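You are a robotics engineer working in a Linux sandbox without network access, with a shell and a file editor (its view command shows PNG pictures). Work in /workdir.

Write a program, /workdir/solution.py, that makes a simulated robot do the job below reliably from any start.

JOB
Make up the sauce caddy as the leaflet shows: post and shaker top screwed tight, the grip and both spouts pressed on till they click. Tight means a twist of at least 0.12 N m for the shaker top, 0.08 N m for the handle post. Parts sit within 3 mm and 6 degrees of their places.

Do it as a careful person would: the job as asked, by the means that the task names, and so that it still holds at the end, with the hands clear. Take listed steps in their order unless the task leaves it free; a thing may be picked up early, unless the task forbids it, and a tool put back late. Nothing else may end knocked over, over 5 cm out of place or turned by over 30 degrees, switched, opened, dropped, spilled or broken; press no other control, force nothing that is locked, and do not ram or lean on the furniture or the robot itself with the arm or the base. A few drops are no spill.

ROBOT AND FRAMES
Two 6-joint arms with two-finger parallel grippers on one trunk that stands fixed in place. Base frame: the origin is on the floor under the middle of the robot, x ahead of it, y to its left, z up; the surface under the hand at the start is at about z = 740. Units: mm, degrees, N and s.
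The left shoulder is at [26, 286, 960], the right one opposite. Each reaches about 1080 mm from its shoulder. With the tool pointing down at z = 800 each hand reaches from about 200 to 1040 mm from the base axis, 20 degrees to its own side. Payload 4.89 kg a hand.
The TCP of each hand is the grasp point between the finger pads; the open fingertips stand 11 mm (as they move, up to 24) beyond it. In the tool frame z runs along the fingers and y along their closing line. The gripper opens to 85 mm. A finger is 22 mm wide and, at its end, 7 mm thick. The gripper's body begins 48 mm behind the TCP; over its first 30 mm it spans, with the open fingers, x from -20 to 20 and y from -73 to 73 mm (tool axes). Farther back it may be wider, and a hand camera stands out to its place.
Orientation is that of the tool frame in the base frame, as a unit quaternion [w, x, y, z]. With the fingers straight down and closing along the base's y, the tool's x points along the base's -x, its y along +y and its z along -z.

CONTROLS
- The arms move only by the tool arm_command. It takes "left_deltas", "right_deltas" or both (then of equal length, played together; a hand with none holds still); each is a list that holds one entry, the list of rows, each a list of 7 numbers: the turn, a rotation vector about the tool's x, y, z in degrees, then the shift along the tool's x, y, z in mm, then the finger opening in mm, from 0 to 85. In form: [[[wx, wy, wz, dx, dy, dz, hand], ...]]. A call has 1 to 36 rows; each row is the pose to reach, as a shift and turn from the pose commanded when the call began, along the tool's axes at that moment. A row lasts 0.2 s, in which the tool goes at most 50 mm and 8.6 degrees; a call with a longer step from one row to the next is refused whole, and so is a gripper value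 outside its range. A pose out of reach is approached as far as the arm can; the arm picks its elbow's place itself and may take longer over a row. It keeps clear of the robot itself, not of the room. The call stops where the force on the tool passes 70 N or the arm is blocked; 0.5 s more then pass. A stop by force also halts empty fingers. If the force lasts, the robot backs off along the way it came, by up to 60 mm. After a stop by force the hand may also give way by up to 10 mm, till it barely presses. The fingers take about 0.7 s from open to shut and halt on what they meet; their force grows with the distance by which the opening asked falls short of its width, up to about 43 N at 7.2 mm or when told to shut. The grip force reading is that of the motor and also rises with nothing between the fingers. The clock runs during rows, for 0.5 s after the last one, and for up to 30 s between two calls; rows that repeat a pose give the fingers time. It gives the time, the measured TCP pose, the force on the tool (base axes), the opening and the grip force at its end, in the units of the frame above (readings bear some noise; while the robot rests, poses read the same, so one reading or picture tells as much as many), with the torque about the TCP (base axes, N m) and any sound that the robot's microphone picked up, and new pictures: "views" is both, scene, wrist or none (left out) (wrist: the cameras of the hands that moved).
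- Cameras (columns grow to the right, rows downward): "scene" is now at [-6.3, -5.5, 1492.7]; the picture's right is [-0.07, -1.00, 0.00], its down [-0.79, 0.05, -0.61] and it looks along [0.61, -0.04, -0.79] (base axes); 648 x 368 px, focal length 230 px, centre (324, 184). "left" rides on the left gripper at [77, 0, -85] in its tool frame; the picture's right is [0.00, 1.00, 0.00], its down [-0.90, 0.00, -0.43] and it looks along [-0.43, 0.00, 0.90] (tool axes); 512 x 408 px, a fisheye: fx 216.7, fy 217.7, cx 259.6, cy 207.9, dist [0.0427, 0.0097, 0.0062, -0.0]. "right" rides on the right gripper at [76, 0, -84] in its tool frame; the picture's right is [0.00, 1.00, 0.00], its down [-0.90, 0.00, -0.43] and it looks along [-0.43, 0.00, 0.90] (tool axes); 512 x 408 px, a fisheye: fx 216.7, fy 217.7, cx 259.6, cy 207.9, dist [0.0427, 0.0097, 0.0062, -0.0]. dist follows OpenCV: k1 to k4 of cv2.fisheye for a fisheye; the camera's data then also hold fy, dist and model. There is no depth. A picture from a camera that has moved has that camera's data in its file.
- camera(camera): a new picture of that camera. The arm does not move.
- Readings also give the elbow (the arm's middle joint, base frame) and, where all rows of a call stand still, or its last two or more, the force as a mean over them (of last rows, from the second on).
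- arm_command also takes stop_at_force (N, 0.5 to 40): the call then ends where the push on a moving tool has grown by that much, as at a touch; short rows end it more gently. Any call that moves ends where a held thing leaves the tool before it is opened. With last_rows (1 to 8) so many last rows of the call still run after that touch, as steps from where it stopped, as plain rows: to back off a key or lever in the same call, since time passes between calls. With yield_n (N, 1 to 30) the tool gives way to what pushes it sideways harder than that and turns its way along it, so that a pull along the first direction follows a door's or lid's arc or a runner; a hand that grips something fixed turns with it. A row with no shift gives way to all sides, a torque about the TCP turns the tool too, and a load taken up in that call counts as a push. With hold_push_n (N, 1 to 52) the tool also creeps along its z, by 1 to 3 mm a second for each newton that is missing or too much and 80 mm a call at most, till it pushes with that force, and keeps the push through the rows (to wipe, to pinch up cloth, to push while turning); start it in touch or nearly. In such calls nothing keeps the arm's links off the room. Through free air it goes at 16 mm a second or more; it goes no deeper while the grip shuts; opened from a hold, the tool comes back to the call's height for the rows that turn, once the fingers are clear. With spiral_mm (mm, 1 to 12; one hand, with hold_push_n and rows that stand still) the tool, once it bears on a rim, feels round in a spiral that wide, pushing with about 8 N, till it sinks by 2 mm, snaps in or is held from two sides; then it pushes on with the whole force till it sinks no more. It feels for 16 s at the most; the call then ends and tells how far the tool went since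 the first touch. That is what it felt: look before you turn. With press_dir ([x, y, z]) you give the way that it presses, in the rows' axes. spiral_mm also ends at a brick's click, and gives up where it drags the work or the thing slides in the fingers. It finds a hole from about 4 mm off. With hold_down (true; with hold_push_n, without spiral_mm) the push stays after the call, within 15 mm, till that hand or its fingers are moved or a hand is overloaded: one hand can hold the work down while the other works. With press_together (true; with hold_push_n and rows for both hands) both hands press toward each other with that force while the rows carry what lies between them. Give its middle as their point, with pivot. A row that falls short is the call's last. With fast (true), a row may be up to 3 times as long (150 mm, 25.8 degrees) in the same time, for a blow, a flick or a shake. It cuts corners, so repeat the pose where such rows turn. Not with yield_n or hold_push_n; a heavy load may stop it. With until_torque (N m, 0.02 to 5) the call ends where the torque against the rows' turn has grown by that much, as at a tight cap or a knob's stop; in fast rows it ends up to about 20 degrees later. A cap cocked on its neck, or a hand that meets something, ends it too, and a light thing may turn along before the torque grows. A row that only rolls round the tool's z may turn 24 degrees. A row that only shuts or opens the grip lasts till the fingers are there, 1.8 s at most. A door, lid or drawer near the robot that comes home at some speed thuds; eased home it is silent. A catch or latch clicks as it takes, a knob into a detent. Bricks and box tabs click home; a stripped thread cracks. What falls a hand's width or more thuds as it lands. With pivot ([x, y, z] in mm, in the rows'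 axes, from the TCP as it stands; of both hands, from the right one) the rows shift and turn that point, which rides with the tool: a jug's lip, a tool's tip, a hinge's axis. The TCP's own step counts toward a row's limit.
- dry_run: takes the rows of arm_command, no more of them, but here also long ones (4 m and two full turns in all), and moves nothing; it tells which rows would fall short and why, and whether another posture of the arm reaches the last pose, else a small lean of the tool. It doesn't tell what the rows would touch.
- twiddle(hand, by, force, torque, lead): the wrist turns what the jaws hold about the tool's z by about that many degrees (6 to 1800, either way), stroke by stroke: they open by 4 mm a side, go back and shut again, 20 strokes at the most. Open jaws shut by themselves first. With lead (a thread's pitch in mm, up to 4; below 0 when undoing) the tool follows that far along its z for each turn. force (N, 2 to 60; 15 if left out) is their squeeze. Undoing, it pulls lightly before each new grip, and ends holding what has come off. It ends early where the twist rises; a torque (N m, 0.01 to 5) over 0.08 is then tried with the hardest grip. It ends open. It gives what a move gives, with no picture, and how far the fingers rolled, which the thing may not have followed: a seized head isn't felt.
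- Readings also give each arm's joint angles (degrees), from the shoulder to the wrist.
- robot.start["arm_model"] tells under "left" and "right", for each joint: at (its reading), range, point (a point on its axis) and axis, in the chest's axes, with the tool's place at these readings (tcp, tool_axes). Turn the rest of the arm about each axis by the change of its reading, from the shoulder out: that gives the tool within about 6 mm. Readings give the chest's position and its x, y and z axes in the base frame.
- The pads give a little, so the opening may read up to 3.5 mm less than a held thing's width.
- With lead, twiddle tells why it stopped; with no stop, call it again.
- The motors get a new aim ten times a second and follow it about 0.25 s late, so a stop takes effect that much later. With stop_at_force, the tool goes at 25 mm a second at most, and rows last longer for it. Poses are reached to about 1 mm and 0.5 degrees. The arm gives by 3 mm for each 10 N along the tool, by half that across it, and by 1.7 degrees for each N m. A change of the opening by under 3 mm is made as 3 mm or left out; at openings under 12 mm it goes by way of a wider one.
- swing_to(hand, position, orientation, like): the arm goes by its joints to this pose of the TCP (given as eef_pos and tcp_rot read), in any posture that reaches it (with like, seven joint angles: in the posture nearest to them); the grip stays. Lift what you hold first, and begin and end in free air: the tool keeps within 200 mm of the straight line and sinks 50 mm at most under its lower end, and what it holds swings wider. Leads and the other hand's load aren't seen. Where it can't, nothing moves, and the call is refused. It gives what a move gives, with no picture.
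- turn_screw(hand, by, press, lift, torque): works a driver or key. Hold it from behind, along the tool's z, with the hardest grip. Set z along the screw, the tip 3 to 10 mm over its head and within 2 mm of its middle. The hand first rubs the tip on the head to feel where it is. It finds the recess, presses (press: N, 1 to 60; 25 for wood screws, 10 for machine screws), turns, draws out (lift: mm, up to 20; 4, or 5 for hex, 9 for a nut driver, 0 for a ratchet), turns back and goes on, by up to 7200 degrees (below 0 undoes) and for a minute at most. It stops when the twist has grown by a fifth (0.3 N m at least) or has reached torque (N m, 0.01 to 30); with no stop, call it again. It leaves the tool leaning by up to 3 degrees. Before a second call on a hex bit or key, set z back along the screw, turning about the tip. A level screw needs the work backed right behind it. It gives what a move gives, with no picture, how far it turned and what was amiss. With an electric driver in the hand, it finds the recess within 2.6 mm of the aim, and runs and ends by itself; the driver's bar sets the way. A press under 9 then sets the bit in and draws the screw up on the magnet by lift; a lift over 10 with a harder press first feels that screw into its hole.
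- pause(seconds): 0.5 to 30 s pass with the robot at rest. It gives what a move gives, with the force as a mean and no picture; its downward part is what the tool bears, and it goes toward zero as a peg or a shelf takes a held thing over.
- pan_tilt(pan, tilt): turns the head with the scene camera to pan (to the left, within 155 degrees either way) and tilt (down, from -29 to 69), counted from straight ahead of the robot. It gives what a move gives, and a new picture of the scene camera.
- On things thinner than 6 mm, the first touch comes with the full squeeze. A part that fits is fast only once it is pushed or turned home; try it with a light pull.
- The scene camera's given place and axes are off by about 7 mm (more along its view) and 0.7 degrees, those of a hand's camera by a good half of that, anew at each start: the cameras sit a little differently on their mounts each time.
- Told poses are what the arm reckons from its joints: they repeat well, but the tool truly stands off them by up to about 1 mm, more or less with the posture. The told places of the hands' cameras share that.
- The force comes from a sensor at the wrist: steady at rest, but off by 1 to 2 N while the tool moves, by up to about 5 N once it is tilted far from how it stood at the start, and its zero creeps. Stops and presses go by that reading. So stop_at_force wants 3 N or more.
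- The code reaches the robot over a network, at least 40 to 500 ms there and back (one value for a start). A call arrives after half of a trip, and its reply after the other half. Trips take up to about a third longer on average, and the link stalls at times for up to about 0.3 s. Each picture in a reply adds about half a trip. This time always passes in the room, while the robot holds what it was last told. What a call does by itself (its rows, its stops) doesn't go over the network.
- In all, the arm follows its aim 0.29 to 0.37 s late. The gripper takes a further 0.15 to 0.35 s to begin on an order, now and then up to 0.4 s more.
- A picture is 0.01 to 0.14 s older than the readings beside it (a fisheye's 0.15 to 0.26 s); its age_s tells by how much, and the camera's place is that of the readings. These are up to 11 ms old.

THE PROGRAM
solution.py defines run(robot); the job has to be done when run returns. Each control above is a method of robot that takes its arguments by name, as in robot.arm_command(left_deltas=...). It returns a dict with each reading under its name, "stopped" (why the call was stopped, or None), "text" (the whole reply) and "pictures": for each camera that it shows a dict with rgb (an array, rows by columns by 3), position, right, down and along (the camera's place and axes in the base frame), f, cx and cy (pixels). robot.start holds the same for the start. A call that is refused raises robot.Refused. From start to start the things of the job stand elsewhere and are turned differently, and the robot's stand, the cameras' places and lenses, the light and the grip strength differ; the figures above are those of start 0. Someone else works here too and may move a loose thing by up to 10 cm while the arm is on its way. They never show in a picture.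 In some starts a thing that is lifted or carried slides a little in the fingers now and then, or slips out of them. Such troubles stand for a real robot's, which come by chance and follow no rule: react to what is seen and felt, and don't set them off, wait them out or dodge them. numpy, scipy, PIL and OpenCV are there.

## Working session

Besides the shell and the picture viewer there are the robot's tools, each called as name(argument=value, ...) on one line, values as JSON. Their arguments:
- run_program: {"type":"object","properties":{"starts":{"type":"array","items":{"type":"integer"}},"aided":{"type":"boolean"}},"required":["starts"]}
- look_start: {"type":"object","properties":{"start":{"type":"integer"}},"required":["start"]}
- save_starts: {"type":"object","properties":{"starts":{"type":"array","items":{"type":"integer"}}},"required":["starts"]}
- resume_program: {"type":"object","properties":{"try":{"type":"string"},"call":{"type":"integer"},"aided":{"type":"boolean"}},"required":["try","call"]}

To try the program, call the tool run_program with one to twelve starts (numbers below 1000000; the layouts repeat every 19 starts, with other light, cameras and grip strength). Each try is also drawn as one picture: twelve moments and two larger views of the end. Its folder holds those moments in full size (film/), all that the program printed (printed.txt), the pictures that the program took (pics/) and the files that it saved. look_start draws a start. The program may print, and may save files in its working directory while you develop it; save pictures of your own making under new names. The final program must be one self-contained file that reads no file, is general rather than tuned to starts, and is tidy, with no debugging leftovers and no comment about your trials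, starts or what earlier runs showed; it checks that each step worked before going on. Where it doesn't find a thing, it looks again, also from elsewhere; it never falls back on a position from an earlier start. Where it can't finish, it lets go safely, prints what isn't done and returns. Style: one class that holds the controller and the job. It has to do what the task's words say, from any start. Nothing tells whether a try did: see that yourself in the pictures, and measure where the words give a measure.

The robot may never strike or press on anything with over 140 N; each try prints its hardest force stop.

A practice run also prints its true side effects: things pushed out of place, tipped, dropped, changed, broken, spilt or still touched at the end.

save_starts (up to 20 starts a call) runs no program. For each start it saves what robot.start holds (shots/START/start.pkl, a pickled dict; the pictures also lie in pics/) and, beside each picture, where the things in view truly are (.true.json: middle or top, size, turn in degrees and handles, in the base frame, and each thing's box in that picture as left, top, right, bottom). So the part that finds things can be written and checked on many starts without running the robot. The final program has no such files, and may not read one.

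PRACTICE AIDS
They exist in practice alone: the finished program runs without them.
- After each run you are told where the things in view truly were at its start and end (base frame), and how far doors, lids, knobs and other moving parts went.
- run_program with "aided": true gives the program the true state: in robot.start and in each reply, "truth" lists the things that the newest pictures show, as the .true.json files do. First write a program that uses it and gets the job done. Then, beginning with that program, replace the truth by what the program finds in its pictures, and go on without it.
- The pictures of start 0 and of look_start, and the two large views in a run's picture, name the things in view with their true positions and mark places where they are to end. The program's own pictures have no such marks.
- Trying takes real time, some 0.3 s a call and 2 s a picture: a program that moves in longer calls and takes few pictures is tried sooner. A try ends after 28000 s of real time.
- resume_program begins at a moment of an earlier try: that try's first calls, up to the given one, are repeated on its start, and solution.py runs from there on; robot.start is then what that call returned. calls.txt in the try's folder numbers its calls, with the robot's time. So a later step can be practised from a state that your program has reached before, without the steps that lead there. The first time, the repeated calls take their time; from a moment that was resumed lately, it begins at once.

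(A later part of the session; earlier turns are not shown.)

```bash
cd /workdir; cat src/a_geometry.py src/b_vision.py
```

```text
"""Make up the sauce caddy as its leaflet shows.

Units are mm, degrees, N and N m, in the base frame.  A tool pose is [x, y, z, yaw, lean]: the TCP, the heading of the
tool, and how far the fingers are swung from straight down towards that heading.  A part's place is (origin, axis): the
middle of its underside and the direction from there to its top.
"""
from contextlib import suppress
from functools import lru_cache
from types import SimpleNamespace

import cv2
import numpy as np
from scipy.ndimage import gaussian_filter, gaussian_filter1d, map_coordinates
from scipy.optimize import least_squares
from scipy.spatial import ConvexHull
from scipy.spatial.transform import Rotation

TABLE = 740.0
DECK = TABLE + 30.0
CADDY_HALF = (105.0, 64.0)
HANDS = ("left", "right")
SIDE = {"left": 1, "right": -1}
Z = np.array([0.0, 0.0, 1.0])
UP = np.array([0.0, 0.0, 1.0, 0.0, 0.0])
ARM_GIVE = 0.41  # mm by which the commanded pose runs ahead of the tool for each N of push


def part(label, seat, home, entry, play, hold, width, waist, outline, host=None):
    """Describe a part.

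    seat: its place in the caddy's own axes; home: the height of its underside over the table once fitted; entry: how
    far it sinks from the first possible touch; play: how far off centre it still goes in; hold, width: the height of
    the fingertips on it and its width there; waist: where along it to take it when it lies, best first; outline:
    (radius, height, colour of the stretch that ends there), from the underside up; host: the part it goes on.
    """
    profile = np.array([point[:2] for point in outline], float)
    return SimpleNamespace(label=label, seat=seat, home=home, entry=entry, play=play, hold=hold, width=width,
                           waist=waist, host=host, profile=profile, colours=[point[2] for point in outline],
                           height=profile[-1, 1])


def spout_outline(colour):
    return [(14, 0, colour), (14, 15, colour), (4.5, 19, colour), (2.3, 33, colour)]


# In the leaflet's order.
PARTS = {
    "post": part("handle post", (0, 30), 30, 12, 0.8, 110, 13, (50, 60, 40, 72, 85, 100),
                 [(16, 0, "steel"), (16, 16, "steel"), (7, 16, "steel"), (7, 136, "steel"), (4, 136, "steel"),
                  (4, 146, "steel")]),
    "grip": part("handle grip", (0, 30), 165, 11.2, 0.4, 9, 33.5, (19,),
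                 [(11, 0, "black"), (11, 13, "black"), (17, 16, "black"), (17, 23, "black"), (14, 26, "black")],
                 "post"),
    "soy": part("soy bottle", (-68, 30), 10, 20, 1.5, 99.5, 18, (42, 30),
                [(21, 0, "sauce"), (23, 2, "sauce"), (23, 24, "sauce"), (23, 48, "red"), (19.5, 72, "sauce"),
                 (12.5, 98, "sauce"), (9, 98, "black"), (9, 108, "black")]),
    "vinegar": part("vinegar bottle", (68, 30), 10, 20, 1.5, 109.5, 18, (52, 66, 38),
                    [(19, 0, "brown"), (21, 2, "brown"), (21, 22, "brown"), (21, 83, "yellow"), (17.5, 96, "brown"),
                     (12, 108, "brown"), (9, 108, "brown"), (9, 118, "brown")]),
    "red": part("red spout", (-68, 30), 108, 9.5, 0.6, 3, 28, (9,), spout_outline("red"), "soy"),
    "yellow": part("yellow spout", (68, 30), 118, 9.5, 0.6, 3, 28, (9,), spout_outline("yellow"), "vinegar"),
    "pot": part("chilli pot", (-68, -30), 10, 20, 1.5, 32, 48, (28,),
                [(22, 0, "white"), (24, 2, "white"), (24, 52, "white"), (20, 52, "white")]),
    "shaker": part("pepper shaker", (0, -30), 10, 20, 1.5, 42, 36, (38,),
                   [(16.5, 0, "pepper"), (18, 2, "pepper"), (18, 27, "pepper"), (18, 45, "black"), (18, 61, "pepper"),
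                    (16, 63, "pepper"), (13.2, 63, "pepper"), (13.2, 73, "pepper")]),
    "picks": part("toothpick holder", (68, -30), 10, 20, 1.5, 42, 31, (38,),
                  [(14, 0, "green"), (15.5, 2, "green"), (15.5, 64, "green"), (12, 72, "green")]),
    "top": part("shaker top", (0, -30), 73.6, 9, 0.8, 2, 35, (7,),
                [(17.5, 0, "steel"), (17.5, 12, "steel"), (12, 16.5, "steel"), (3, 18, "steel")], "shaker"),
    "lid": part("chilli pot lid", (-68, -30), 55, 7, 1.5, 16, 15.5, (8,),
                [(18, 0, "white"), (18, 7, "white"), (24, 7, "white"), (24, 9, "white"), (6.5, 15, "white"),
                 (7.8, 25, "blue"), (6, 28, "blue")], "pot"),
}
LARGEST_FIRST = ("soy", "vinegar", "pot", "shaker", "picks", "lid", "red", "yellow", "post", "top", "grip")
WELLS = {"soy": 23.75, "vinegar": 21.75, "pot": 24.75, "shaker": 18.75, "picks": 16.25}
PRESSED = ("grip", "red", "yellow")
# Length and turn of each thread, the twist to reach, and the push while running down and while tightening.  It is the
# push that keeps the shaker from spinning in its well.
THREADS = {"post": SimpleNamespace(length=4.0, turn=1440, twist=0.095, push=6, final_push=6),
           "top": SimpleNamespace(length=5.4, turn=540, twist=0.135, push=10, final_push=20)}
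# Colours against the table's, in logarithms: the palest and the deepest (red - green, blue - green), the spread about
# the line between them, and the range of lightness.
COLOURS = {
    "table": ((-0.01, 0.01), (0.02, -0.03), 0.035, (-0.55, 0.3)),
    "wood": ((0.24, -0.27), (0.50, -0.68), 0.06, (-1.5, 0.2)),
    "paper": ((0.11, -0.17), (0.16, -0.30), 0.05, (-0.2, 1.0)),
    "white": ((0.10, -0.15), (0.14, -0.21), 0.045, (-0.4, 1.0)),
    "steel": ((0.08, -0.10), (0.12, -0.18), 0.045, (-0.15, 1.2)),
    "black": ((0.09, -0.12), (0.14, -0.17), 0.045, (-2.5, -0.25)),
    "black gloss": ((0.0, 0.0), (0.15, -0.14), 0.07, (-2.5, -0.9)),
    "sauce": ((0.02, 0.0), (0.45, -0.10), 0.09, (-2.5, -0.65)),
    "sauce over wood": ((0.15, -0.15), (0.62, -0.66), 0.09, (-2.5, -1.15)),
    "pepper": ((0.11, -0.15), (0.20, -0.30), 0.045, (-0.8, 0.4)),
    "chilli": ((0.16, -0.18), (0.80, -0.27), 0.06, (-1.0, 0.5)),
    "brown": ((0.22, -0.12), (0.65, -0.55), 0.10, (-1.3, -0.15)),
    "red": ((0.45, -0.09), (1.55, -0.22), 0.11, (-1.1, 0.3)),
    "yellow": ((0.23, -0.62), (0.36, -1.90), 0.07, (-1.0, 0.4)),
    "green": ((-0.22, -0.34), (-0.62, -0.62), 0.09, (-1.4, 0.2)),
    "blue": ((-0.03, 0.10), (-0.18, 0.38), 0.05, (-0.7, 0.3)),
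}
SECOND_COLOURS = {"black": "black gloss", "sauce": "sauce over wood"}


# ---------------------------------------------------------------------------------------------------------- geometry

def heading(yaw):
    angle = np.radians(yaw)
    return np.stack([np.cos(angle), np.sin(angle), np.zeros_like(angle)], -1)


def unit(vectors):
    return vectors / (np.linalg.norm(vectors, axis=-1, keepdims=True) + 1e-9)


def axes_about(axis):
    """A rotation matrix whose third column is the given direction."""
    first = unit(np.cross([0.0, 1.0, 0.0] if abs(axis[2]) > 0.7 else Z, axis))
    return np.stack([first, np.cross(axis, first), axis], 1)


def tool_axes(pose):
    pose = np.asarray(pose, float)
    ahead, side = heading(pose[..., 3]), heading(pose[..., 3] + 90)
    lean = np.radians(pose[..., 4])[..., None]
    along = ahead * np.sin(lean) - Z * np.cos(lean)
    return np.stack([np.cross(side, along), side, along], -1)


def tip_reach(opening):
    """How far the fingertips stand beyond the TCP."""
    return np.sqrt(57.5 ** 2 - (opening / 2 - 5.7) ** 2) - 33.2


def pose_with(local, point, yaw, lean):
    """The poses that bring a point given in the tool's axes to a point in the room."""
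    yaw, lean = np.broadcast_arrays(np.asarray(yaw, float), np.asarray(lean, float))
    pose = np.concatenate([np.zeros(yaw.shape + (3,)), yaw[..., None], lean[..., None]], -1)
    pose[..., :3] = point - tool_axes(pose) @ np.asarray(local, float)
    return pose


def drawn_back(poses, distance):
    """The poses moved back along the tool."""
    return pose_with([0, 0, distance], poses[..., :3], poses[..., 3], poses[..., 4])


def tip_pose(point, yaw, lean, opening):
    return pose_with([0, 0, tip_reach(opening)], point, yaw, lean)


def grasp_pose(name, origin, yaw, lean):
    """The poses that hold an upright part; a leaning fingertip keeps its lower corner off what lies beneath it."""
    spec = PARTS[name]
    corner = 11 * abs(np.sin(np.radians(lean))) if name in ("soy", "vinegar", "red", "yellow", "top", "lid") else 0
    return tip_pose(origin + Z * (spec.hold + corner), yaw, lean, spec.width)


def interpolate(poses, step, turn):
    """Fill a list of poses with steps of at most `step` mm and `turn` degrees, leaving out the first."""
    path = [np.asarray(poses[0], float)]
    for goal in poses[1:]:
        start, change = path[-1], np.asarray(goal, float) - path[-1]
        count = max(1, int(np.ceil(max(np.linalg.norm(change[:3]) / step, np.hypot(*change[3:]) / turn))))
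        path += [start + change * k / count for k in range(1, count + 1)]
    return np.array(path[1:])


def box_points(x, y, z, pitch):
    ticks = [np.linspace(low, high, int(np.ceil(abs(high - low) / pitch)) + 1) for low, high in (x, y, z)]
    points = np.stack(np.meshgrid(*ticks, indexing="ij"), -1)
    shell = np.ones(points.shape[:3], bool)
    shell[1:-1, 1:-1, 1:-1] = False
    return points[shell]


@lru_cache(maxsize=None)
def hand_points(opening):
    """Points all over the gripper and its camera, in the tool's axes."""
    half, tip = opening / 2, tip_reach(opening)
    finger = [box_points((-11, 11), (half, half + 7.5), (tip - 6, tip), 8),
              box_points((-11, 11), (half, half + 13), (tip - 38, tip - 6), 11),
              box_points((-16, 16), (half, half + 31), (tip - 52, tip - 41), 11)]
    for share in np.linspace(0, 1, 5):
        y = (1 - share) * (half + 31) + share * (62 + 0.13 * opening)
        z = (1 - share) * (tip - 50) - share * (62 + 0.3 * opening)
        finger.append(box_points((-19, 19), (10, y), (z, z), 12))
    finger = np.vstack(finger)
    body = [39 * heading(np.arange(0, 360, 15.0)) + Z * z for z in (-100, -130, -160, -200, -250, -295)]
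    plug = box_points((-55, -28), (-16, 16), (-123, -82), 11)
    camera = box_points((60, 98), (-18, 18), (-118, -80), 13)
    return np.vstack([finger, finger * [1, -1, 1], *body, plug, camera])


def radius_at(name, height):
    radii, heights = PARTS[name].profile.T
    heights = heights + 1e-6 * np.arange(len(heights))
    return np.maximum(np.interp(height - 0.01, heights, radii), np.interp(height + 0.01, heights, radii))


def solid_points(name, place):
    """Points all over a part that stands or lies at the given place."""
    heights = np.unique(np.r_[PARTS[name].profile[:, 1], np.arange(0, PARTS[name].height, 12)])
    ring = heading(np.arange(0, 360, 30.0))
    points = np.vstack([ring * radius_at(name, height) + Z * height for height in heights])
    return place[0] + points @ axes_about(place[1]).T


def nearer_hand(point):
    return "left" if point[1] > 0 else "right"


def parked(side):
    return np.array([400, 500 * side, 1020, 0, 0.0])


def arm_posture(hand, poses):
    """For each pose, the margin in degrees to the arm's limits, and the centres of balls that cover its wrist."""
    axes, sign = tool_axes(poses), -SIDE[hand]
    shoulder = np.array([60.0, 420.0 * SIDE[hand], 960.0])
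    wrist = poses[:, :3] - 242 * axes[:, :, 2]
    x, y = (wrist - shoulder)[:, :2].T
    bearing = np.degrees(np.arctan2(y, x) - sign * np.arcsin(np.minimum(134 / np.hypot(x, y), 1)))
    ahead, side = heading(bearing), heading(bearing + 90)
    inward = -sign * np.degrees(np.arcsin(np.sum(axes[:, :, 2] * side, 1)))
    link = unit(np.cross(axes[:, :, 2], side))
    middle = wrist - 100 * link
    out, up = np.sum((middle - shoulder) * ahead, 1), middle[:, 2] - shoulder[2]
    elbow = np.arccos(np.clip((out ** 2 + up ** 2 - 425 ** 2 - 392 ** 2) / (2 * 425 * 392), -1, 1))
    forearm = np.arctan2(up, out) - np.arctan2(425 * np.sin(elbow), 392 + 425 * np.cos(elbow))
    fold, elbow = np.degrees([np.arctan2(link[:, 2], np.sum(link * ahead, 1)) - forearm, elbow])
    roll = -np.degrees(np.arctan2(np.sum(link * axes[:, :, 1], 1), -np.sum(link * axes[:, :, 0], 1)))
    roll += 360 * np.round((poses[:, 3] - bearing - roll) / 360)
    joints = [elbow - 15, 152 - elbow, 70 + inward, 168 - abs(roll), 152 - fold]
    own_arm = [55 - inward, (165 - fold - inward) / 2, np.maximum(145 - elbow, (out - 170) / 4), (out - 20) / 4]
    trunk = [(np.hypot(x, y + 2 * shoulder[1]) - 295) / 4,
             np.maximum(wrist[:, 0] - 235, wrist[:, 2] - 1040) / 4]
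    other_hand = [(np.linalg.norm(point[:, :2] - parked(-SIDE[hand])[:2], axis=1) - 230) / 4 for point in (wrist, poses)]
    outer = middle - sign * 127 * side
    balls = [middle + sign * 15 * side, middle - 20 * link, (middle + wrist) / 2, (middle + outer) / 2, outer,
             outer - sign * 20 * side]
    return np.min(joints + own_arm + trunk + other_hand, 0), np.stack(balls, 1)


def proud(name):
    """How far over its home a part rests before it is screwed or pressed on."""
    return THREADS[name].length if name in THREADS else float(name in PRESSED)


def tilt_of(place):
    return np.degrees(np.arccos(np.clip(place[1][2], -1, 1)))


def azimuth_of(place):
    return np.degrees(np.arctan2(place[1][1], place[1][0]))


def middle_of(name, place):
    return place[0] + place[1] * PARTS[name].height / 2


def caddy_point(caddy, u, v, z):
    return np.array([caddy[0], caddy[1], z]) + u * heading(caddy[2]) + v * heading(caddy[2] + 90)


def local_xy(frame, x, y):
    """Coordinates along and across the heading of a frame given as (x, y, yaw)."""
    cos, sin = np.cos(np.radians(frame[2])), np.sin(np.radians(frame[2]))
    return (x - frame[0]) * cos + (y - frame[1]) * sin, (y - frame[1]) * cos - (x - frame[0]) * sin


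def ground_at(caddy, x, y):
    u, v = local_xy(caddy, x, y)
    return np.where((abs(u) < CADDY_HALF[0]) & (abs(v) < CADDY_HALF[1]), DECK, TABLE)


def longest_run(flags):
    """First and last index of the longest stretch of true values, or None."""
    edges = np.flatnonzero(np.diff(np.r_[0, flags.astype(int), 0])).reshape(-1, 2)
    if not len(edges):
        return None
    first, end = edges[np.argmax(edges[:, 1] - edges[:, 0])]
    return first, end - 1


def next_probe(touches, play, sink):
    """Where a bore most likely is, given earlier touches as (x, y, height over the expected rim).

    Close to the bore a part settles a little into the chamfer, and within its play it sinks in altogether.
    """
    ticks = np.arange(-7, 7.01, 0.15)
    x, y = np.meshgrid(ticks, ticks, indexing="ij")
    touches = np.array(touches)[:, :, None, None]
    miss = np.hypot(x - touches[:, 0], y - touches[:, 1])
    inside = 1 / (1 + np.exp(np.minimum((miss - play) / 0.1, 30)))
    doubt = np.minimum(0.003 * 1.35 ** np.arange(len(touches)), 0.5)[::-1, None, None]
    belief = 0
    for rim in np.arange(-2, 9, 0.25):
        height = touches[:, 2] - rim
        on_rim = np.exp(-0.5 * ((height + 0.75 * np.maximum(play + 1.2 - miss, 0)) / 0.3) ** 2)
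        sunk = 0.4 * np.exp(-0.5 * ((height + sink) / 0.8) ** 2)
        belief += (np.exp(-0.5 * rim ** 2) + 0.02) * np.prod(inside * sunk + (1 - inside) * on_rim + doubt, 0)
    belief = gaussian_filter(belief / (1 + (x ** 2 + y ** 2) / 6) ** 3, max(play, 0.5) / 0.25)
< truncated lines 304-460 >
    xs, ys = np.arange(table[0] + 150, table[1] + 1, 6), np.arange(table[2] + 150, table[3] - 149, 12)
    guesses = np.vstack([grid(xs, ys, yaw) for yaw in range(-9, 10, 3)])
    leaflet, share = climb(score, guesses[score(guesses).argmax()], np.array([3, 8, 1.0]), 3)
    if share < 0.45:
        raise RuntimeError("the leaflet is not in sight")
    return leaflet


def find_caddy(views, table):
    """Look for a wooden rectangle of the caddy's size on the table; which way round it stands is left open."""
    inside = grid(np.linspace(-98, 98, 8), np.linspace(-57, 57, 5), DECK)
    around = box_points((-117, 117), (-76, 76), (DECK, DECK), 24)
    around = around[(abs(around[:, 0]) > 116) | (abs(around[:, 1]) > 75)]

    def score(caddies):
        return (seen_as(views, placed(caddies, inside), "wood").mean(1)
                - seen_as(views, placed(caddies, around), "wood").mean(1))

    cells = grid(np.arange(table[0] + 40, table[1] - 40, 12), np.arange(table[2] + 40, table[3] - 40, 12), DECK)
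    cells = cells[np.argsort(-seen_as(views, cells, "wood"))[:400]]
    guesses = np.vstack([cells * [1, 1, 0] + Z * yaw for yaw in range(0, 180, 10)])
    caddy, share = climb(score, guesses[score(guesses).argmax()], np.array([6, 6, 4.0]), 2)
    if share < 0.3:
        raise RuntimeError("the caddy is not in sight")
    return caddy


def caddy_edges(caddy, eye):
    """Points and outward directions along the wells' rims and round the caddy as seen from an eye; which are rims."""
    ring, along = heading(np.arange(0, 360, 7.5)), np.linspace(-0.92, 0.92, 40)[:, None]
    points = [np.r_[PARTS[name].seat, DECK] + radius * ring for name, radius in WELLS.items()]
    normals = [ring] * len(WELLS)
    eye = np.r_[local_xy(caddy, *eye[:2]), 0]
    for side in range(4):
        out, half, length = heading(90.0 * side), CADDY_HALF[side % 2], CADDY_HALF[1 - side % 2]
        height = TABLE if out @ eye > half else DECK
        points.append(out * half + along * length * heading(90.0 * side + 90) + Z * height)
        normals.append(np.tile(out, (len(along), 1)))
    points = np.vstack(points)
    return points, np.vstack(normals), np.arange(len(points)) < len(WELLS) * len(ring)


def find_edges(view, caddy, reach, rims):
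    """Look across the caddy's expected edges, up to `reach` pixels each way, for where they really are.

    Returns the edge points in the caddy's axes, the pixels and directions found for them, and how many were in sight.
    """
    points, normals, is_rim = caddy_edges(caddy, view.position)
    pixels, ahead, aside = (project(view, placed(caddy, points + 0.1 * step))
                            for step in (0, normals, np.cross(Z, normals)))
    across = unit((aside - pixels)[:, ::-1] * [1, -1])
    across *= np.sign(np.sum(across * (ahead - pixels), 1))[:, None]
    offsets = np.arange(-reach - 2, reach + 2.01, 0.25)
    where = np.moveaxis(pixels[:, None] + offsets[:, None] * across[:, None], -1, 0)[::-1]
    red, blue = (map_coordinates(channel, where, order=1) for channel in (view.red, view.blue))
    slope = 4 * gaussian_filter1d(np.where(is_rim[:, None], red, blue - red), 2.5, axis=1, order=1)[:, 8:-8]
    best = slope.argmax(1)
    in_sight = map_coordinates(view.free, where, order=0).all(1) & (rims | ~is_rim)
    found = in_sight & (slope.max(1) > np.where(is_rim, 0.03, 0.08)) & (best > 0) & (best < slope.shape[1] - 1)
    return points[found], (pixels + offsets[8 + best, None] * across)[found], across[found], in_sight.sum()


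def fit_caddy(views, caddy, places, far=True, calibrate=False):
    """Move the caddy, and if asked the camera's mount, till its edges lie where the pictures show them.

    `far` starts with a wide search.  Also tells the number of edge points that the parts leave in sight, and the share
    of them that fit.
    """
    def cameras(values):
        return [mounted(view, values[3:]) for view in views] if calibrate else views

    def misses(values):
        return np.concatenate([np.sum((project(view, placed(values, points)) - pixels) * across, 1)
                               for view, (points, pixels, across, _) in zip(cameras(values), edges)])

    def costs(values):
        return np.r_[misses(values), (values - start) / [30, 30, 30, 8, 8, 8, 0.8, 0.8, 0.8][:len(start)]]

    for view in views:
        view.free = view.clear & ~covered(view, places, 4)
    values = start = np.r_[caddy, np.zeros(6 * calibrate)]
    for reach, rims in [(16, False), (8, False)] * far + [(4, True), (2, True), (2, True)]:
        edges = [find_edges(view, values[:3], reach, rims) for view in cameras(values)]
        values = least_squares(costs, values, loss="soft_l1", f_scale=reach / 8, max_nfev=25).x
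    in_sight = sum(edge[3] for edge in edges)
    return SimpleNamespace(caddy=values[:3], mount=values[3:], in_sight=in_sight,
                           share=np.sum(abs(misses(values)) < 0.8) / (in_sight + 1))


def set_backdrop(view, table, leaflet, caddy):
    """Note for each pixel how well it fits what would show there without the parts.

    `open` marks the pixels beside the leaflet, and `plain` those of them that show the table or the caddy.
    """
    near, far, right, left = table + [3, -3, 3, -3]
    corners = [[x, y, TABLE, 0, 0] for x, y in ((near, right), (near, left), (far, left), (far, right), (near, right))]
    outline = np.round(project(view, interpolate(corners, 20, 1)[:, :3])).astype(np.int32)
    on_table = cv2.fillPoly(np.zeros(view.clear.shape, np.uint8), [outline], 1) > 0
    box = box_points((-CADDY_HALF[0], CADDY_HALF[0]), (-CADDY_HALF[1], CADDY_HALF[1]), (TABLE, DECK), 30)
    on_caddy = silhouette(view, [placed(caddy, box)], 2)
    strip = on_leaflet(np.linspace(0, 71, 5)[:, None], np.array([-2.0, 150, 300])).reshape(-1, 3)
    strip = np.vstack([strip, strip * [0, 1, 0] + [146, 0, TABLE]])
    view.open = view.clear & ~silhouette(view, [placed(leaflet, strip + [0, y, 0]) for y in range(-213, 213, 71)])
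    view.plain = view.open & (on_table | on_caddy)
    grey = np.max([likeness(view, colour) for colour in ("paper", "white", "black", "pepper")], 0)
    view.backdrop = np.where(on_caddy, np.maximum(likeness(view, "wood"), likeness(view, "table")),
                             np.where(on_table, likeness(view, "table"), grey))


@lru_cache(maxsize=None)
def surface(name, pitch):
    """Evenly spread points on a part in its own axes, with their normals, areas and colours."""
    spec = PARTS[name]
    corners = np.vstack([[0, 0], spec.profile, [0, spec.height]])
    colours = [*spec.colours, "chilli" if name == "pot" else spec.colours[-1]]
    rings = []
    for low, high, colour in zip(corners, corners[1:], colours):
        length = np.linalg.norm(high - low)
        steps = max(1, round(length / pitch))
        for radius, height in low + (high - low) * (np.arange(steps)[:, None] + 0.5) / steps:
            count = max(3, round(2 * np.pi * radius / pitch))
            ring = heading(np.arange(count) * 360 / count + 137.5 * len(rings))
            rings.append((ring * radius + Z * height, (ring * (high - low)[1] - Z * (high - low)[0]) / length,
                          np.full(count, 2 * np.pi * radius * length / steps / count), np.full(count, colour)))
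    return [np.concatenate(column) for column in zip(*rings)]


@lru_cache(maxsize=None)
def attitudes(name):
    """The ways a part can rest, upright first: how far its axis is tilted, and how high its origin lies."""
    spec = PARTS[name]
    heights = np.arange(0.5, spec.height)
    centre = np.array([0, np.average(heights, weights=radius_at(name, heights) ** 2)])
    corners = np.vstack([spec.profile, spec.profile * [-1, 1]])
    hull = ConvexHull(corners)
    found = [(90.0, 7.0)] if name == "post" else []  # with its foot over the table's edge
    for (out, up, offset), ends in zip(hull.equations, corners[hull.simplices]):
        before, after = sorted((ends - centre) @ [up, -out])
        if out > -1e-6 and before < 1 and after > -1 and after - before > 5:
            found.append((np.degrees(np.arccos(np.clip(-up, -1, 1))), -offset))
    return [(tilt, height) for tilt, height in sorted(found) if tilt < 179 or spec.height < 100]


def match(views, name, rest, frames, pitch):
    """Compare the views with a part at each frame (x and y of its middle, azimuth).

    `rest` is its tilt, the height of its origin over the ground, and the height of the ground.  Returns the pixels
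    that have its colours, those that show the backdrop instead, and how many there are to judge by.
    """
    tilt, height, ground = rest
    points, normals, areas, colours = surface(name, pitch)
    turn = Rotation.from_euler("y", tilt, degrees=True).as_matrix()
    middle = Z * (ground + height + turn[2, 2] * PARTS[name].height / 2)
    points, normals = (points - Z * PARTS[name].height / 2) @ turn.T, normals @ turn.T
    if TABLE < ground < DECK:
        areas = areas * (points[:, 2] + middle[2] > DECK)
    kinds, kind = np.unique(colours, return_inverse=True)
    room_points = placed(frames, (points + middle).astype(np.float32))
    sums = 0
    for view in views:
        eye = np.stack(np.broadcast_arrays(*local_xy(frames.T, *view.position[:2]), view.position[2]), -1) - middle
        distance = np.linalg.norm(eye, axis=1, keepdims=True)
        facing = (eye @ normals.T - np.sum(points * normals, 1)) / distance
        index = pixel_index(view, room_points)
        weight = np.maximum(facing, 0) * areas * np.minimum(view.focal[0] / distance, 1.2) ** 2 * view.free[index]
        if "steel" in kinds:  # stands out only against the table, and only where it does not mirror it
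            weight *= view.plain[index] & (2 * facing * normals[:, 2] - eye[:, 2:] / distance > -0.2)
        if "sauce" in kinds:  # glass mirrors the table at flat angles
            weight *= (colours != "sauce") | (facing > 0.3)
        fit = np.choose(kind, [likeness(view, colour)[index] for colour in kinds])
        sums += np.sum(weight * [fit, view.backdrop[index], 0.4 + 0.6 * view.plain[index], np.ones(fit.shape)], 2)
    return SimpleNamespace(votes=sums[0] - sums[1], share=(sums[0] - sums[1]) / (sums[2] + 60),
                           colour=(sums[0] + 25) / (sums[3] + 50))


def find_spots(views, table, leaflet, caddy, others):
    """The cells of the table and of the caddy's deck on which most views show something not yet accounted for."""
    cells = grid(np.arange(table[0] - 6, table[1] - 20, 6), np.arange(table[2] - 6, table[3] + 7, 6), TABLE)
    behind, across = local_xy(leaflet, cells[:, 0], cells[:, 1])
    cells = cells[(behind < 0) | (abs(across) > 225)]
    cells[:, 2] = ground_at(caddy, cells[:, 0], cells[:, 1])
    odd, seen = 0.0, 0.0
    for view in views:
        index = pixel_index(view, cells + Z * 10)
        counts = (view.plain & ~covered(view, others, 2))[index]
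        odd, seen = odd + counts * (view.backdrop[index] < 0.5), seen + counts
    return cells[odd > 0.55 * seen + 0.3]


def thickest(spots, count):
    """The middles of the largest clusters of spots."""
    middles = []
    while len(spots) and len(middles) < count:
        distances = np.linalg.norm(spots[:, None] - spots, axis=2)
        index = np.sum(distances < 20, 1).argmax()
        middles.append(spots[index])
        spots = spots[distances[index] > 80]
    return middles


def find_part(views, name, spots, resting, others, azimuths=None):
    """Search round the spots (x, y, height of the ground) for a part in any of the given attitudes."""
    for view in views:
        view.free = view.open & ~covered(view, others, 1)
    guesses, fits = [], []
    azimuths = azimuths or range(0, 360, 10 if PARTS[name].height > 100 else 30)
    for tilt, height in resting:
        for ground in np.unique(spots[:, 2]):
            frames = np.vstack([spots[spots[:, 2] == ground] * [1, 1, 0] + Z * azimuth
                                for azimuth in (azimuths if 1 < tilt < 179 else [0])])
            shares = np.concatenate([match(views, name, (tilt, height, ground), batch, 9).share
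                                     for batch in np.array_split(frames, len(frames) // 1000 + 1)])
            for _ in range(3):
                frame = frames[shares.argmax()]
                guesses.append((shares.max(), (tilt, height, ground), frame))
                turned = abs((frames[:, 2] - frame[2] + 180) % 360 - 180) > 45
                shares[(np.linalg.norm((frames - frame)[:, :2], axis=1) < 25) & ~turned] = -np.inf
    for _, rest, frame in sorted(guesses, key=lambda guess: -guess[0])[:1 + 2 * len(resting)]:
        frame, votes = climb(lambda frames: match(views, name, rest, frames, 3).votes, frame,
                             np.array([3, 3, 4.0 * (1 < rest[0] < 179)]), 2)
        axis = heading(frame[2]) * np.sin(np.radians(rest[0])) + Z * np.cos(np.radians(rest[0]))
        origin = np.r_[frame[:2] - axis[:2] * PARTS[name].height / 2, rest[1] + rest[2]]
        fits.append(SimpleNamespace(place=(origin, axis), votes=votes, shares=[
            match(some, name, rest, frame[None], 3).share[0] for some in (views, views[-1:])]))
    best = max(fit.shares[0] for fit in fits)
    return max(fits, key=lambda fit: (fit.shares[0] > best - 0.15, fit.votes))


def find_again(views, name, place, others):
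    """Search for a part close to where it was, resting as it did."""
    tilt, height = min(attitudes(name), key=lambda attitude: abs(attitude[0] - tilt_of(place)))
    x, y, _ = middle_of(name, place)
    spots = grid(x + np.arange(-12, 13, 6), y + np.arange(-12, 13, 6), np.round(place[0][2] - height, 1))
    return find_part(views, name, spots, [(tilt, height)], others, [azimuth_of(place) + turn for turn in (-10, 0, 10)])


def shows(views, name, origin, others):
    """False if the views lack a part's colours where it would stand upright, or show the backdrop there instead."""
    for view in views:
        reach = np.linalg.norm((origin - view.position)[:2]) - 20
        view.free = view.clear & ~covered(view, {
            other: place for other, place in others.items()
            if PARTS[other].host == name or np.linalg.norm((place[0] - view.position)[:2]) < reach}, 2)
    found = match(views, name, (0, 0, origin[2]), origin[None] * [1, 1, 0], 3)
    return found.colour[0] > 0.3 and found.share[0] > -0.25


def shows_holes(view, point):
    """Whether there are small dark spots round a point, as the shaker top has on its dome but not inside."""
    def lightness(points):
        return map_coordinates(view.tones[2], project(view, points).T[::-1], order=1)

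    cells = grid(np.arange(-8, 8, 0.5), np.arange(-8, 8, 0.5), 0)
    cells = point + cells[np.linalg.norm(cells, axis=1) < 8]
    around = [lightness(cells + step) + lightness(cells - step) for step in 2 * heading(np.arange(0, 180, 45.0))]
    return np.percentile(np.min(around, 0) / 2 - lightness(cells), 97) > 0.04
```

```bash
cd /workdir; sed -n 300,304p src/a_geometry.py; sed -n 1,160p src/b_vision.py
```

```text
        on_rim = np.exp(-0.5 * ((height + 0.75 * np.maximum(play + 1.2 - miss, 0)) / 0.3) ** 2)
        sunk = 0.4 * np.exp(-0.5 * ((height + sink) / 0.8) ** 2)
        belief += (np.exp(-0.5 * rim ** 2) + 0.02) * np.prod(inside * sunk + (1 - inside) * on_rim + doubt, 0)
    belief = gaussian_filter(belief / (1 + (x ** 2 + y ** 2) / 6) ** 3, max(play, 0.5) / 0.25)
    return np.array([x.flat[belief.argmax()], y.flat[belief.argmax()], 0])


# ------------------------------------------------------------------------------------------------------------ vision

def mounted(view, mount):
    """The view with its camera shifted and turned (mm and degrees, in its own axes) from where it is said to be."""
    position, axes = view.told
    return SimpleNamespace(**{**vars(view), "position": position + axes @ mount[:3],
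                              "axes": axes @ Rotation.from_rotvec(mount[3:], degrees=True).as_matrix()})


def project(view, points):
    """Columns and rows at which the fisheye shows the points."""
    local = (points - view.position.astype(points.dtype)) @ view.axes.astype(points.dtype)
    radius = np.hypot(local[..., 0], local[..., 1]) + 1e-6
    angle = np.arctan2(radius, local[..., 2])
    k1, k2, k3, k4 = view.dist
    square = angle * angle
    scale = angle * (1 + square * (k1 + square * (k2 + square * (k3 + square * k4)))) / radius
    return local[..., :2] * scale[..., None] * view.focal + view.centre


def pixel_index(view, points):
    """Rows and columns for looking the points up; those outside the picture land on its border."""
    pixels = (project(view, points) + 0.5).astype(int)
    return np.clip(pixels[..., 1], 0, view.clear.shape[0] - 1), np.clip(pixels[..., 0], 0, view.clear.shape[1] - 1)


def silhouette(view, solids, grow=0):
    """The pixels covered by convex solids, each given as a cloud of points."""
    mask = np.zeros(view.clear.shape, np.uint8)
    for points in solids:
        pixels = project(view, points)[(points - view.position) @ view.axes[:, 2] > 0]
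        if len(pixels):
            cv2.fillConvexPoly(mask, cv2.convexHull(np.round(pixels).astype(np.int32)), 1)
    return cv2.dilate(mask, np.ones((2 * grow + 1, 2 * grow + 1), np.uint8)) > 0


def covered(view, places, grow):
    """The pixels covered by parts at the given places."""
    ring, solids = heading(np.arange(0, 360, 22.5)), []
    for name, (origin, axis) in places.items():
        circles = [origin + (ring * radius + Z * height) @ axes_about(axis).T for radius, height in PARTS[name].profile]
        solids += [np.vstack(pair) for pair in zip(circles, circles[1:])]
    return silhouette(view, solids, grow)


def make_view(picture, mount, gripper):
    """Wrap a hand camera's picture; `clear` marks the pixels that show the room rather than the gripper's points."""
    log = np.log(cv2.GaussianBlur(np.asarray(picture["rgb"], np.float32), (0, 0), 0.7) + 10)
    red, green, blue = np.moveaxis(log, -1, 0)
    axes = np.array([picture[key] for key in ("right", "down", "along")], float).T
    view = mounted(SimpleNamespace(
        told=(np.array(picture["position"], float), axes), focal=np.float32([picture["f"], picture["fy"]]),
        centre=np.float32([picture["cx"], picture["cy"]]), dist=[float(k) for k in picture["dist"]], red=red,
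        blue=blue, tones=np.stack([red - green, blue - green, (red + green + blue) / 3]), likeness={}), mount)
    clear = np.zeros(red.shape, np.uint8)
    cv2.circle(clear, tuple(int(c) for c in view.centre), int(1.12 * picture["f"]), 1, -1)
    gripper = gripper[(gripper - view.position) @ view.axes[:, 2] > 15]
    sizes = 8 * picture["f"] / np.linalg.norm(gripper - view.position, axis=1)
    for (column, row), size in zip(project(view, gripper), sizes):
        cv2.circle(clear, (int(column), int(row)), int(size), 0, -1)
    clear[[0, -1]] = clear[:, [0, -1]] = 0
    view.clear = clear > 0
    return view


def balance(view, tint=None):
    """Measure a view's tones against the table's, the bluest large area unless its tint is given; return that tint."""
    tones = view.tones[:, view.clear]
    if tint is None:
        blueness = tones[1] - tones[0]
        tint = np.median(tones[:2, blueness > np.percentile(blueness, 92)], 1)
    for reach in (0.08, 0.06, 0.05):
        table = tones[:, np.hypot(*(tones[:2] - tint[:, None])) < reach]
        if table.shape[1] > 1500:
            tint = np.median(table[:2], 1)
    lightness = np.percentile((table if table.shape[1] > 300 else tones)[2], 55)
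    view.tones = view.tones - np.float32([*tint, lightness])[:, None, None]
    return tint


def likeness(view, colour):
    """For each pixel, from 0 to 1, how well it fits a colour."""
    if colour not in view.likeness:
        (a0, b0), (a1, b1), spread, (darkest, lightest) = COLOURS[colour]
        a, b, light = view.tones[0] - a0, view.tones[1] - b0, view.tones[2]
        share = np.clip((a * (a1 - a0) + b * (b1 - b0)) / ((a1 - a0) ** 2 + (b1 - b0) ** 2), 0, 1)
        off = ((a - share * (a1 - a0)) ** 2 + (b - share * (b1 - b0)) ** 2) / spread ** 2
        off += ((light - np.clip(light, darkest, lightest)) / 0.22) ** 2
        fit = (np.exp(-0.5 * off) * view.clear).astype(np.float16)
        second = SECOND_COLOURS.get(colour)
        view.likeness[colour] = np.maximum(fit, likeness(view, second)) if second else fit
    return view.likeness[colour]


def seen_as(views, points, colour):
    """The mean likeness to a colour at each point, over the views that have it in sight."""
    total, count = 0.0, 1e-3
    for view in views:
        index = pixel_index(view, points)
        total, count = total + likeness(view, colour)[index].astype(np.float32), count + view.clear[index]
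    return total / count


def grid(xs, ys, z):
    return np.stack(np.broadcast_arrays(xs[:, None], ys[None, :], z), -1).reshape(-1, 3)


def placed(frames, points):
    """Points given in the axes of a frame (x, y, yaw), for any number of frames."""
    frames = np.asarray(frames, points.dtype)[..., None, :3]
    cos, sin = np.cos(np.radians(frames[..., 2])), np.sin(np.radians(frames[..., 2]))
    u, v, z = points.T
    x, y = frames[..., 0] + u * cos - v * sin, frames[..., 1] + u * sin + v * cos
    return np.stack(np.broadcast_arrays(x, y, z), -1)


def climb(score, values, steps, halvings):
    """Pattern search for the values with the best score, halving the steps whenever it comes to rest."""
    offsets = np.stack(np.meshgrid(*[[0, -1, 1] if step else [0] for step in steps]), -1).reshape(-1, len(steps))
    for _ in range(40):
        scores = score(values + offsets * steps)
        values = values + offsets[scores.argmax()] * steps
        if scores.argmax() == 0:
            steps, halvings = steps / 2, halvings - 1
            if halvings < 0:
                break
    return values, scores.max()


def find_table(views):
    """The near, far, right and left edge of the blue table top."""
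    xs, ys = np.arange(150, 1150, 4.0), np.arange(-700, 700, 4.0)
    blue = np.max([seen_as([view], grid(xs, ys, TABLE), "table") for view in views], 0).reshape(len(xs), -1) > 0.6
    blue = cv2.morphologyEx(blue.astype(np.uint8), cv2.MORPH_OPEN, np.ones((5, 5), np.uint8))
    _, labels, stats, _ = cv2.connectedComponentsWithStats(blue)
    rows, columns = np.nonzero(blue & (stats[labels, cv2.CC_STAT_AREA] > 700))
    if len(rows) < 3000:
        raise RuntimeError("the table is not in sight")
    return np.r_[np.percentile(xs[rows], [0.3, 99.8]), np.percentile(ys[columns], [0.3, 99.7])]


def on_leaflet(across, up):
    """Points on the leaflet's face in its own axes; below zero, `up` runs out over the table."""
    return np.stack(np.broadcast_arrays(np.minimum(0.259 * up, up), across, TABLE + 0.966 * np.maximum(up, 0)), -1)


def find_leaflet(views, table):
    """Look for the white sheet's lower margin, with no white before it and beside it."""
    along, ends, rises = np.linspace(-200, 200, 21), np.repeat([-1, 1], 4), np.tile([6, 14, 22, 30], 2)
    bands = [(on_leaflet(along, 5), 2), (on_leaflet(204 * ends, rises), 2), (on_leaflet(along, -5), -1),
             (on_leaflet(along, -12), -1), (on_leaflet(218 * ends, rises), -2)]

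    def score(leaflets):
        return sum(weight * seen_as(views, placed(leaflets, band), "paper").sum(1) for band, weight in bands) / 58

    xs, ys = np.arange(table[0] + 150, table[1] + 1, 6), np.arange(table[2] + 150, table[3] - 149, 12)
    guesses = np.vstack([grid(xs, ys, yaw) for yaw in range(-9, 10, 3)])
    leaflet, share = climb(score, guesses[score(guesses).argmax()], np.array([3, 8, 1.0]), 3)
```

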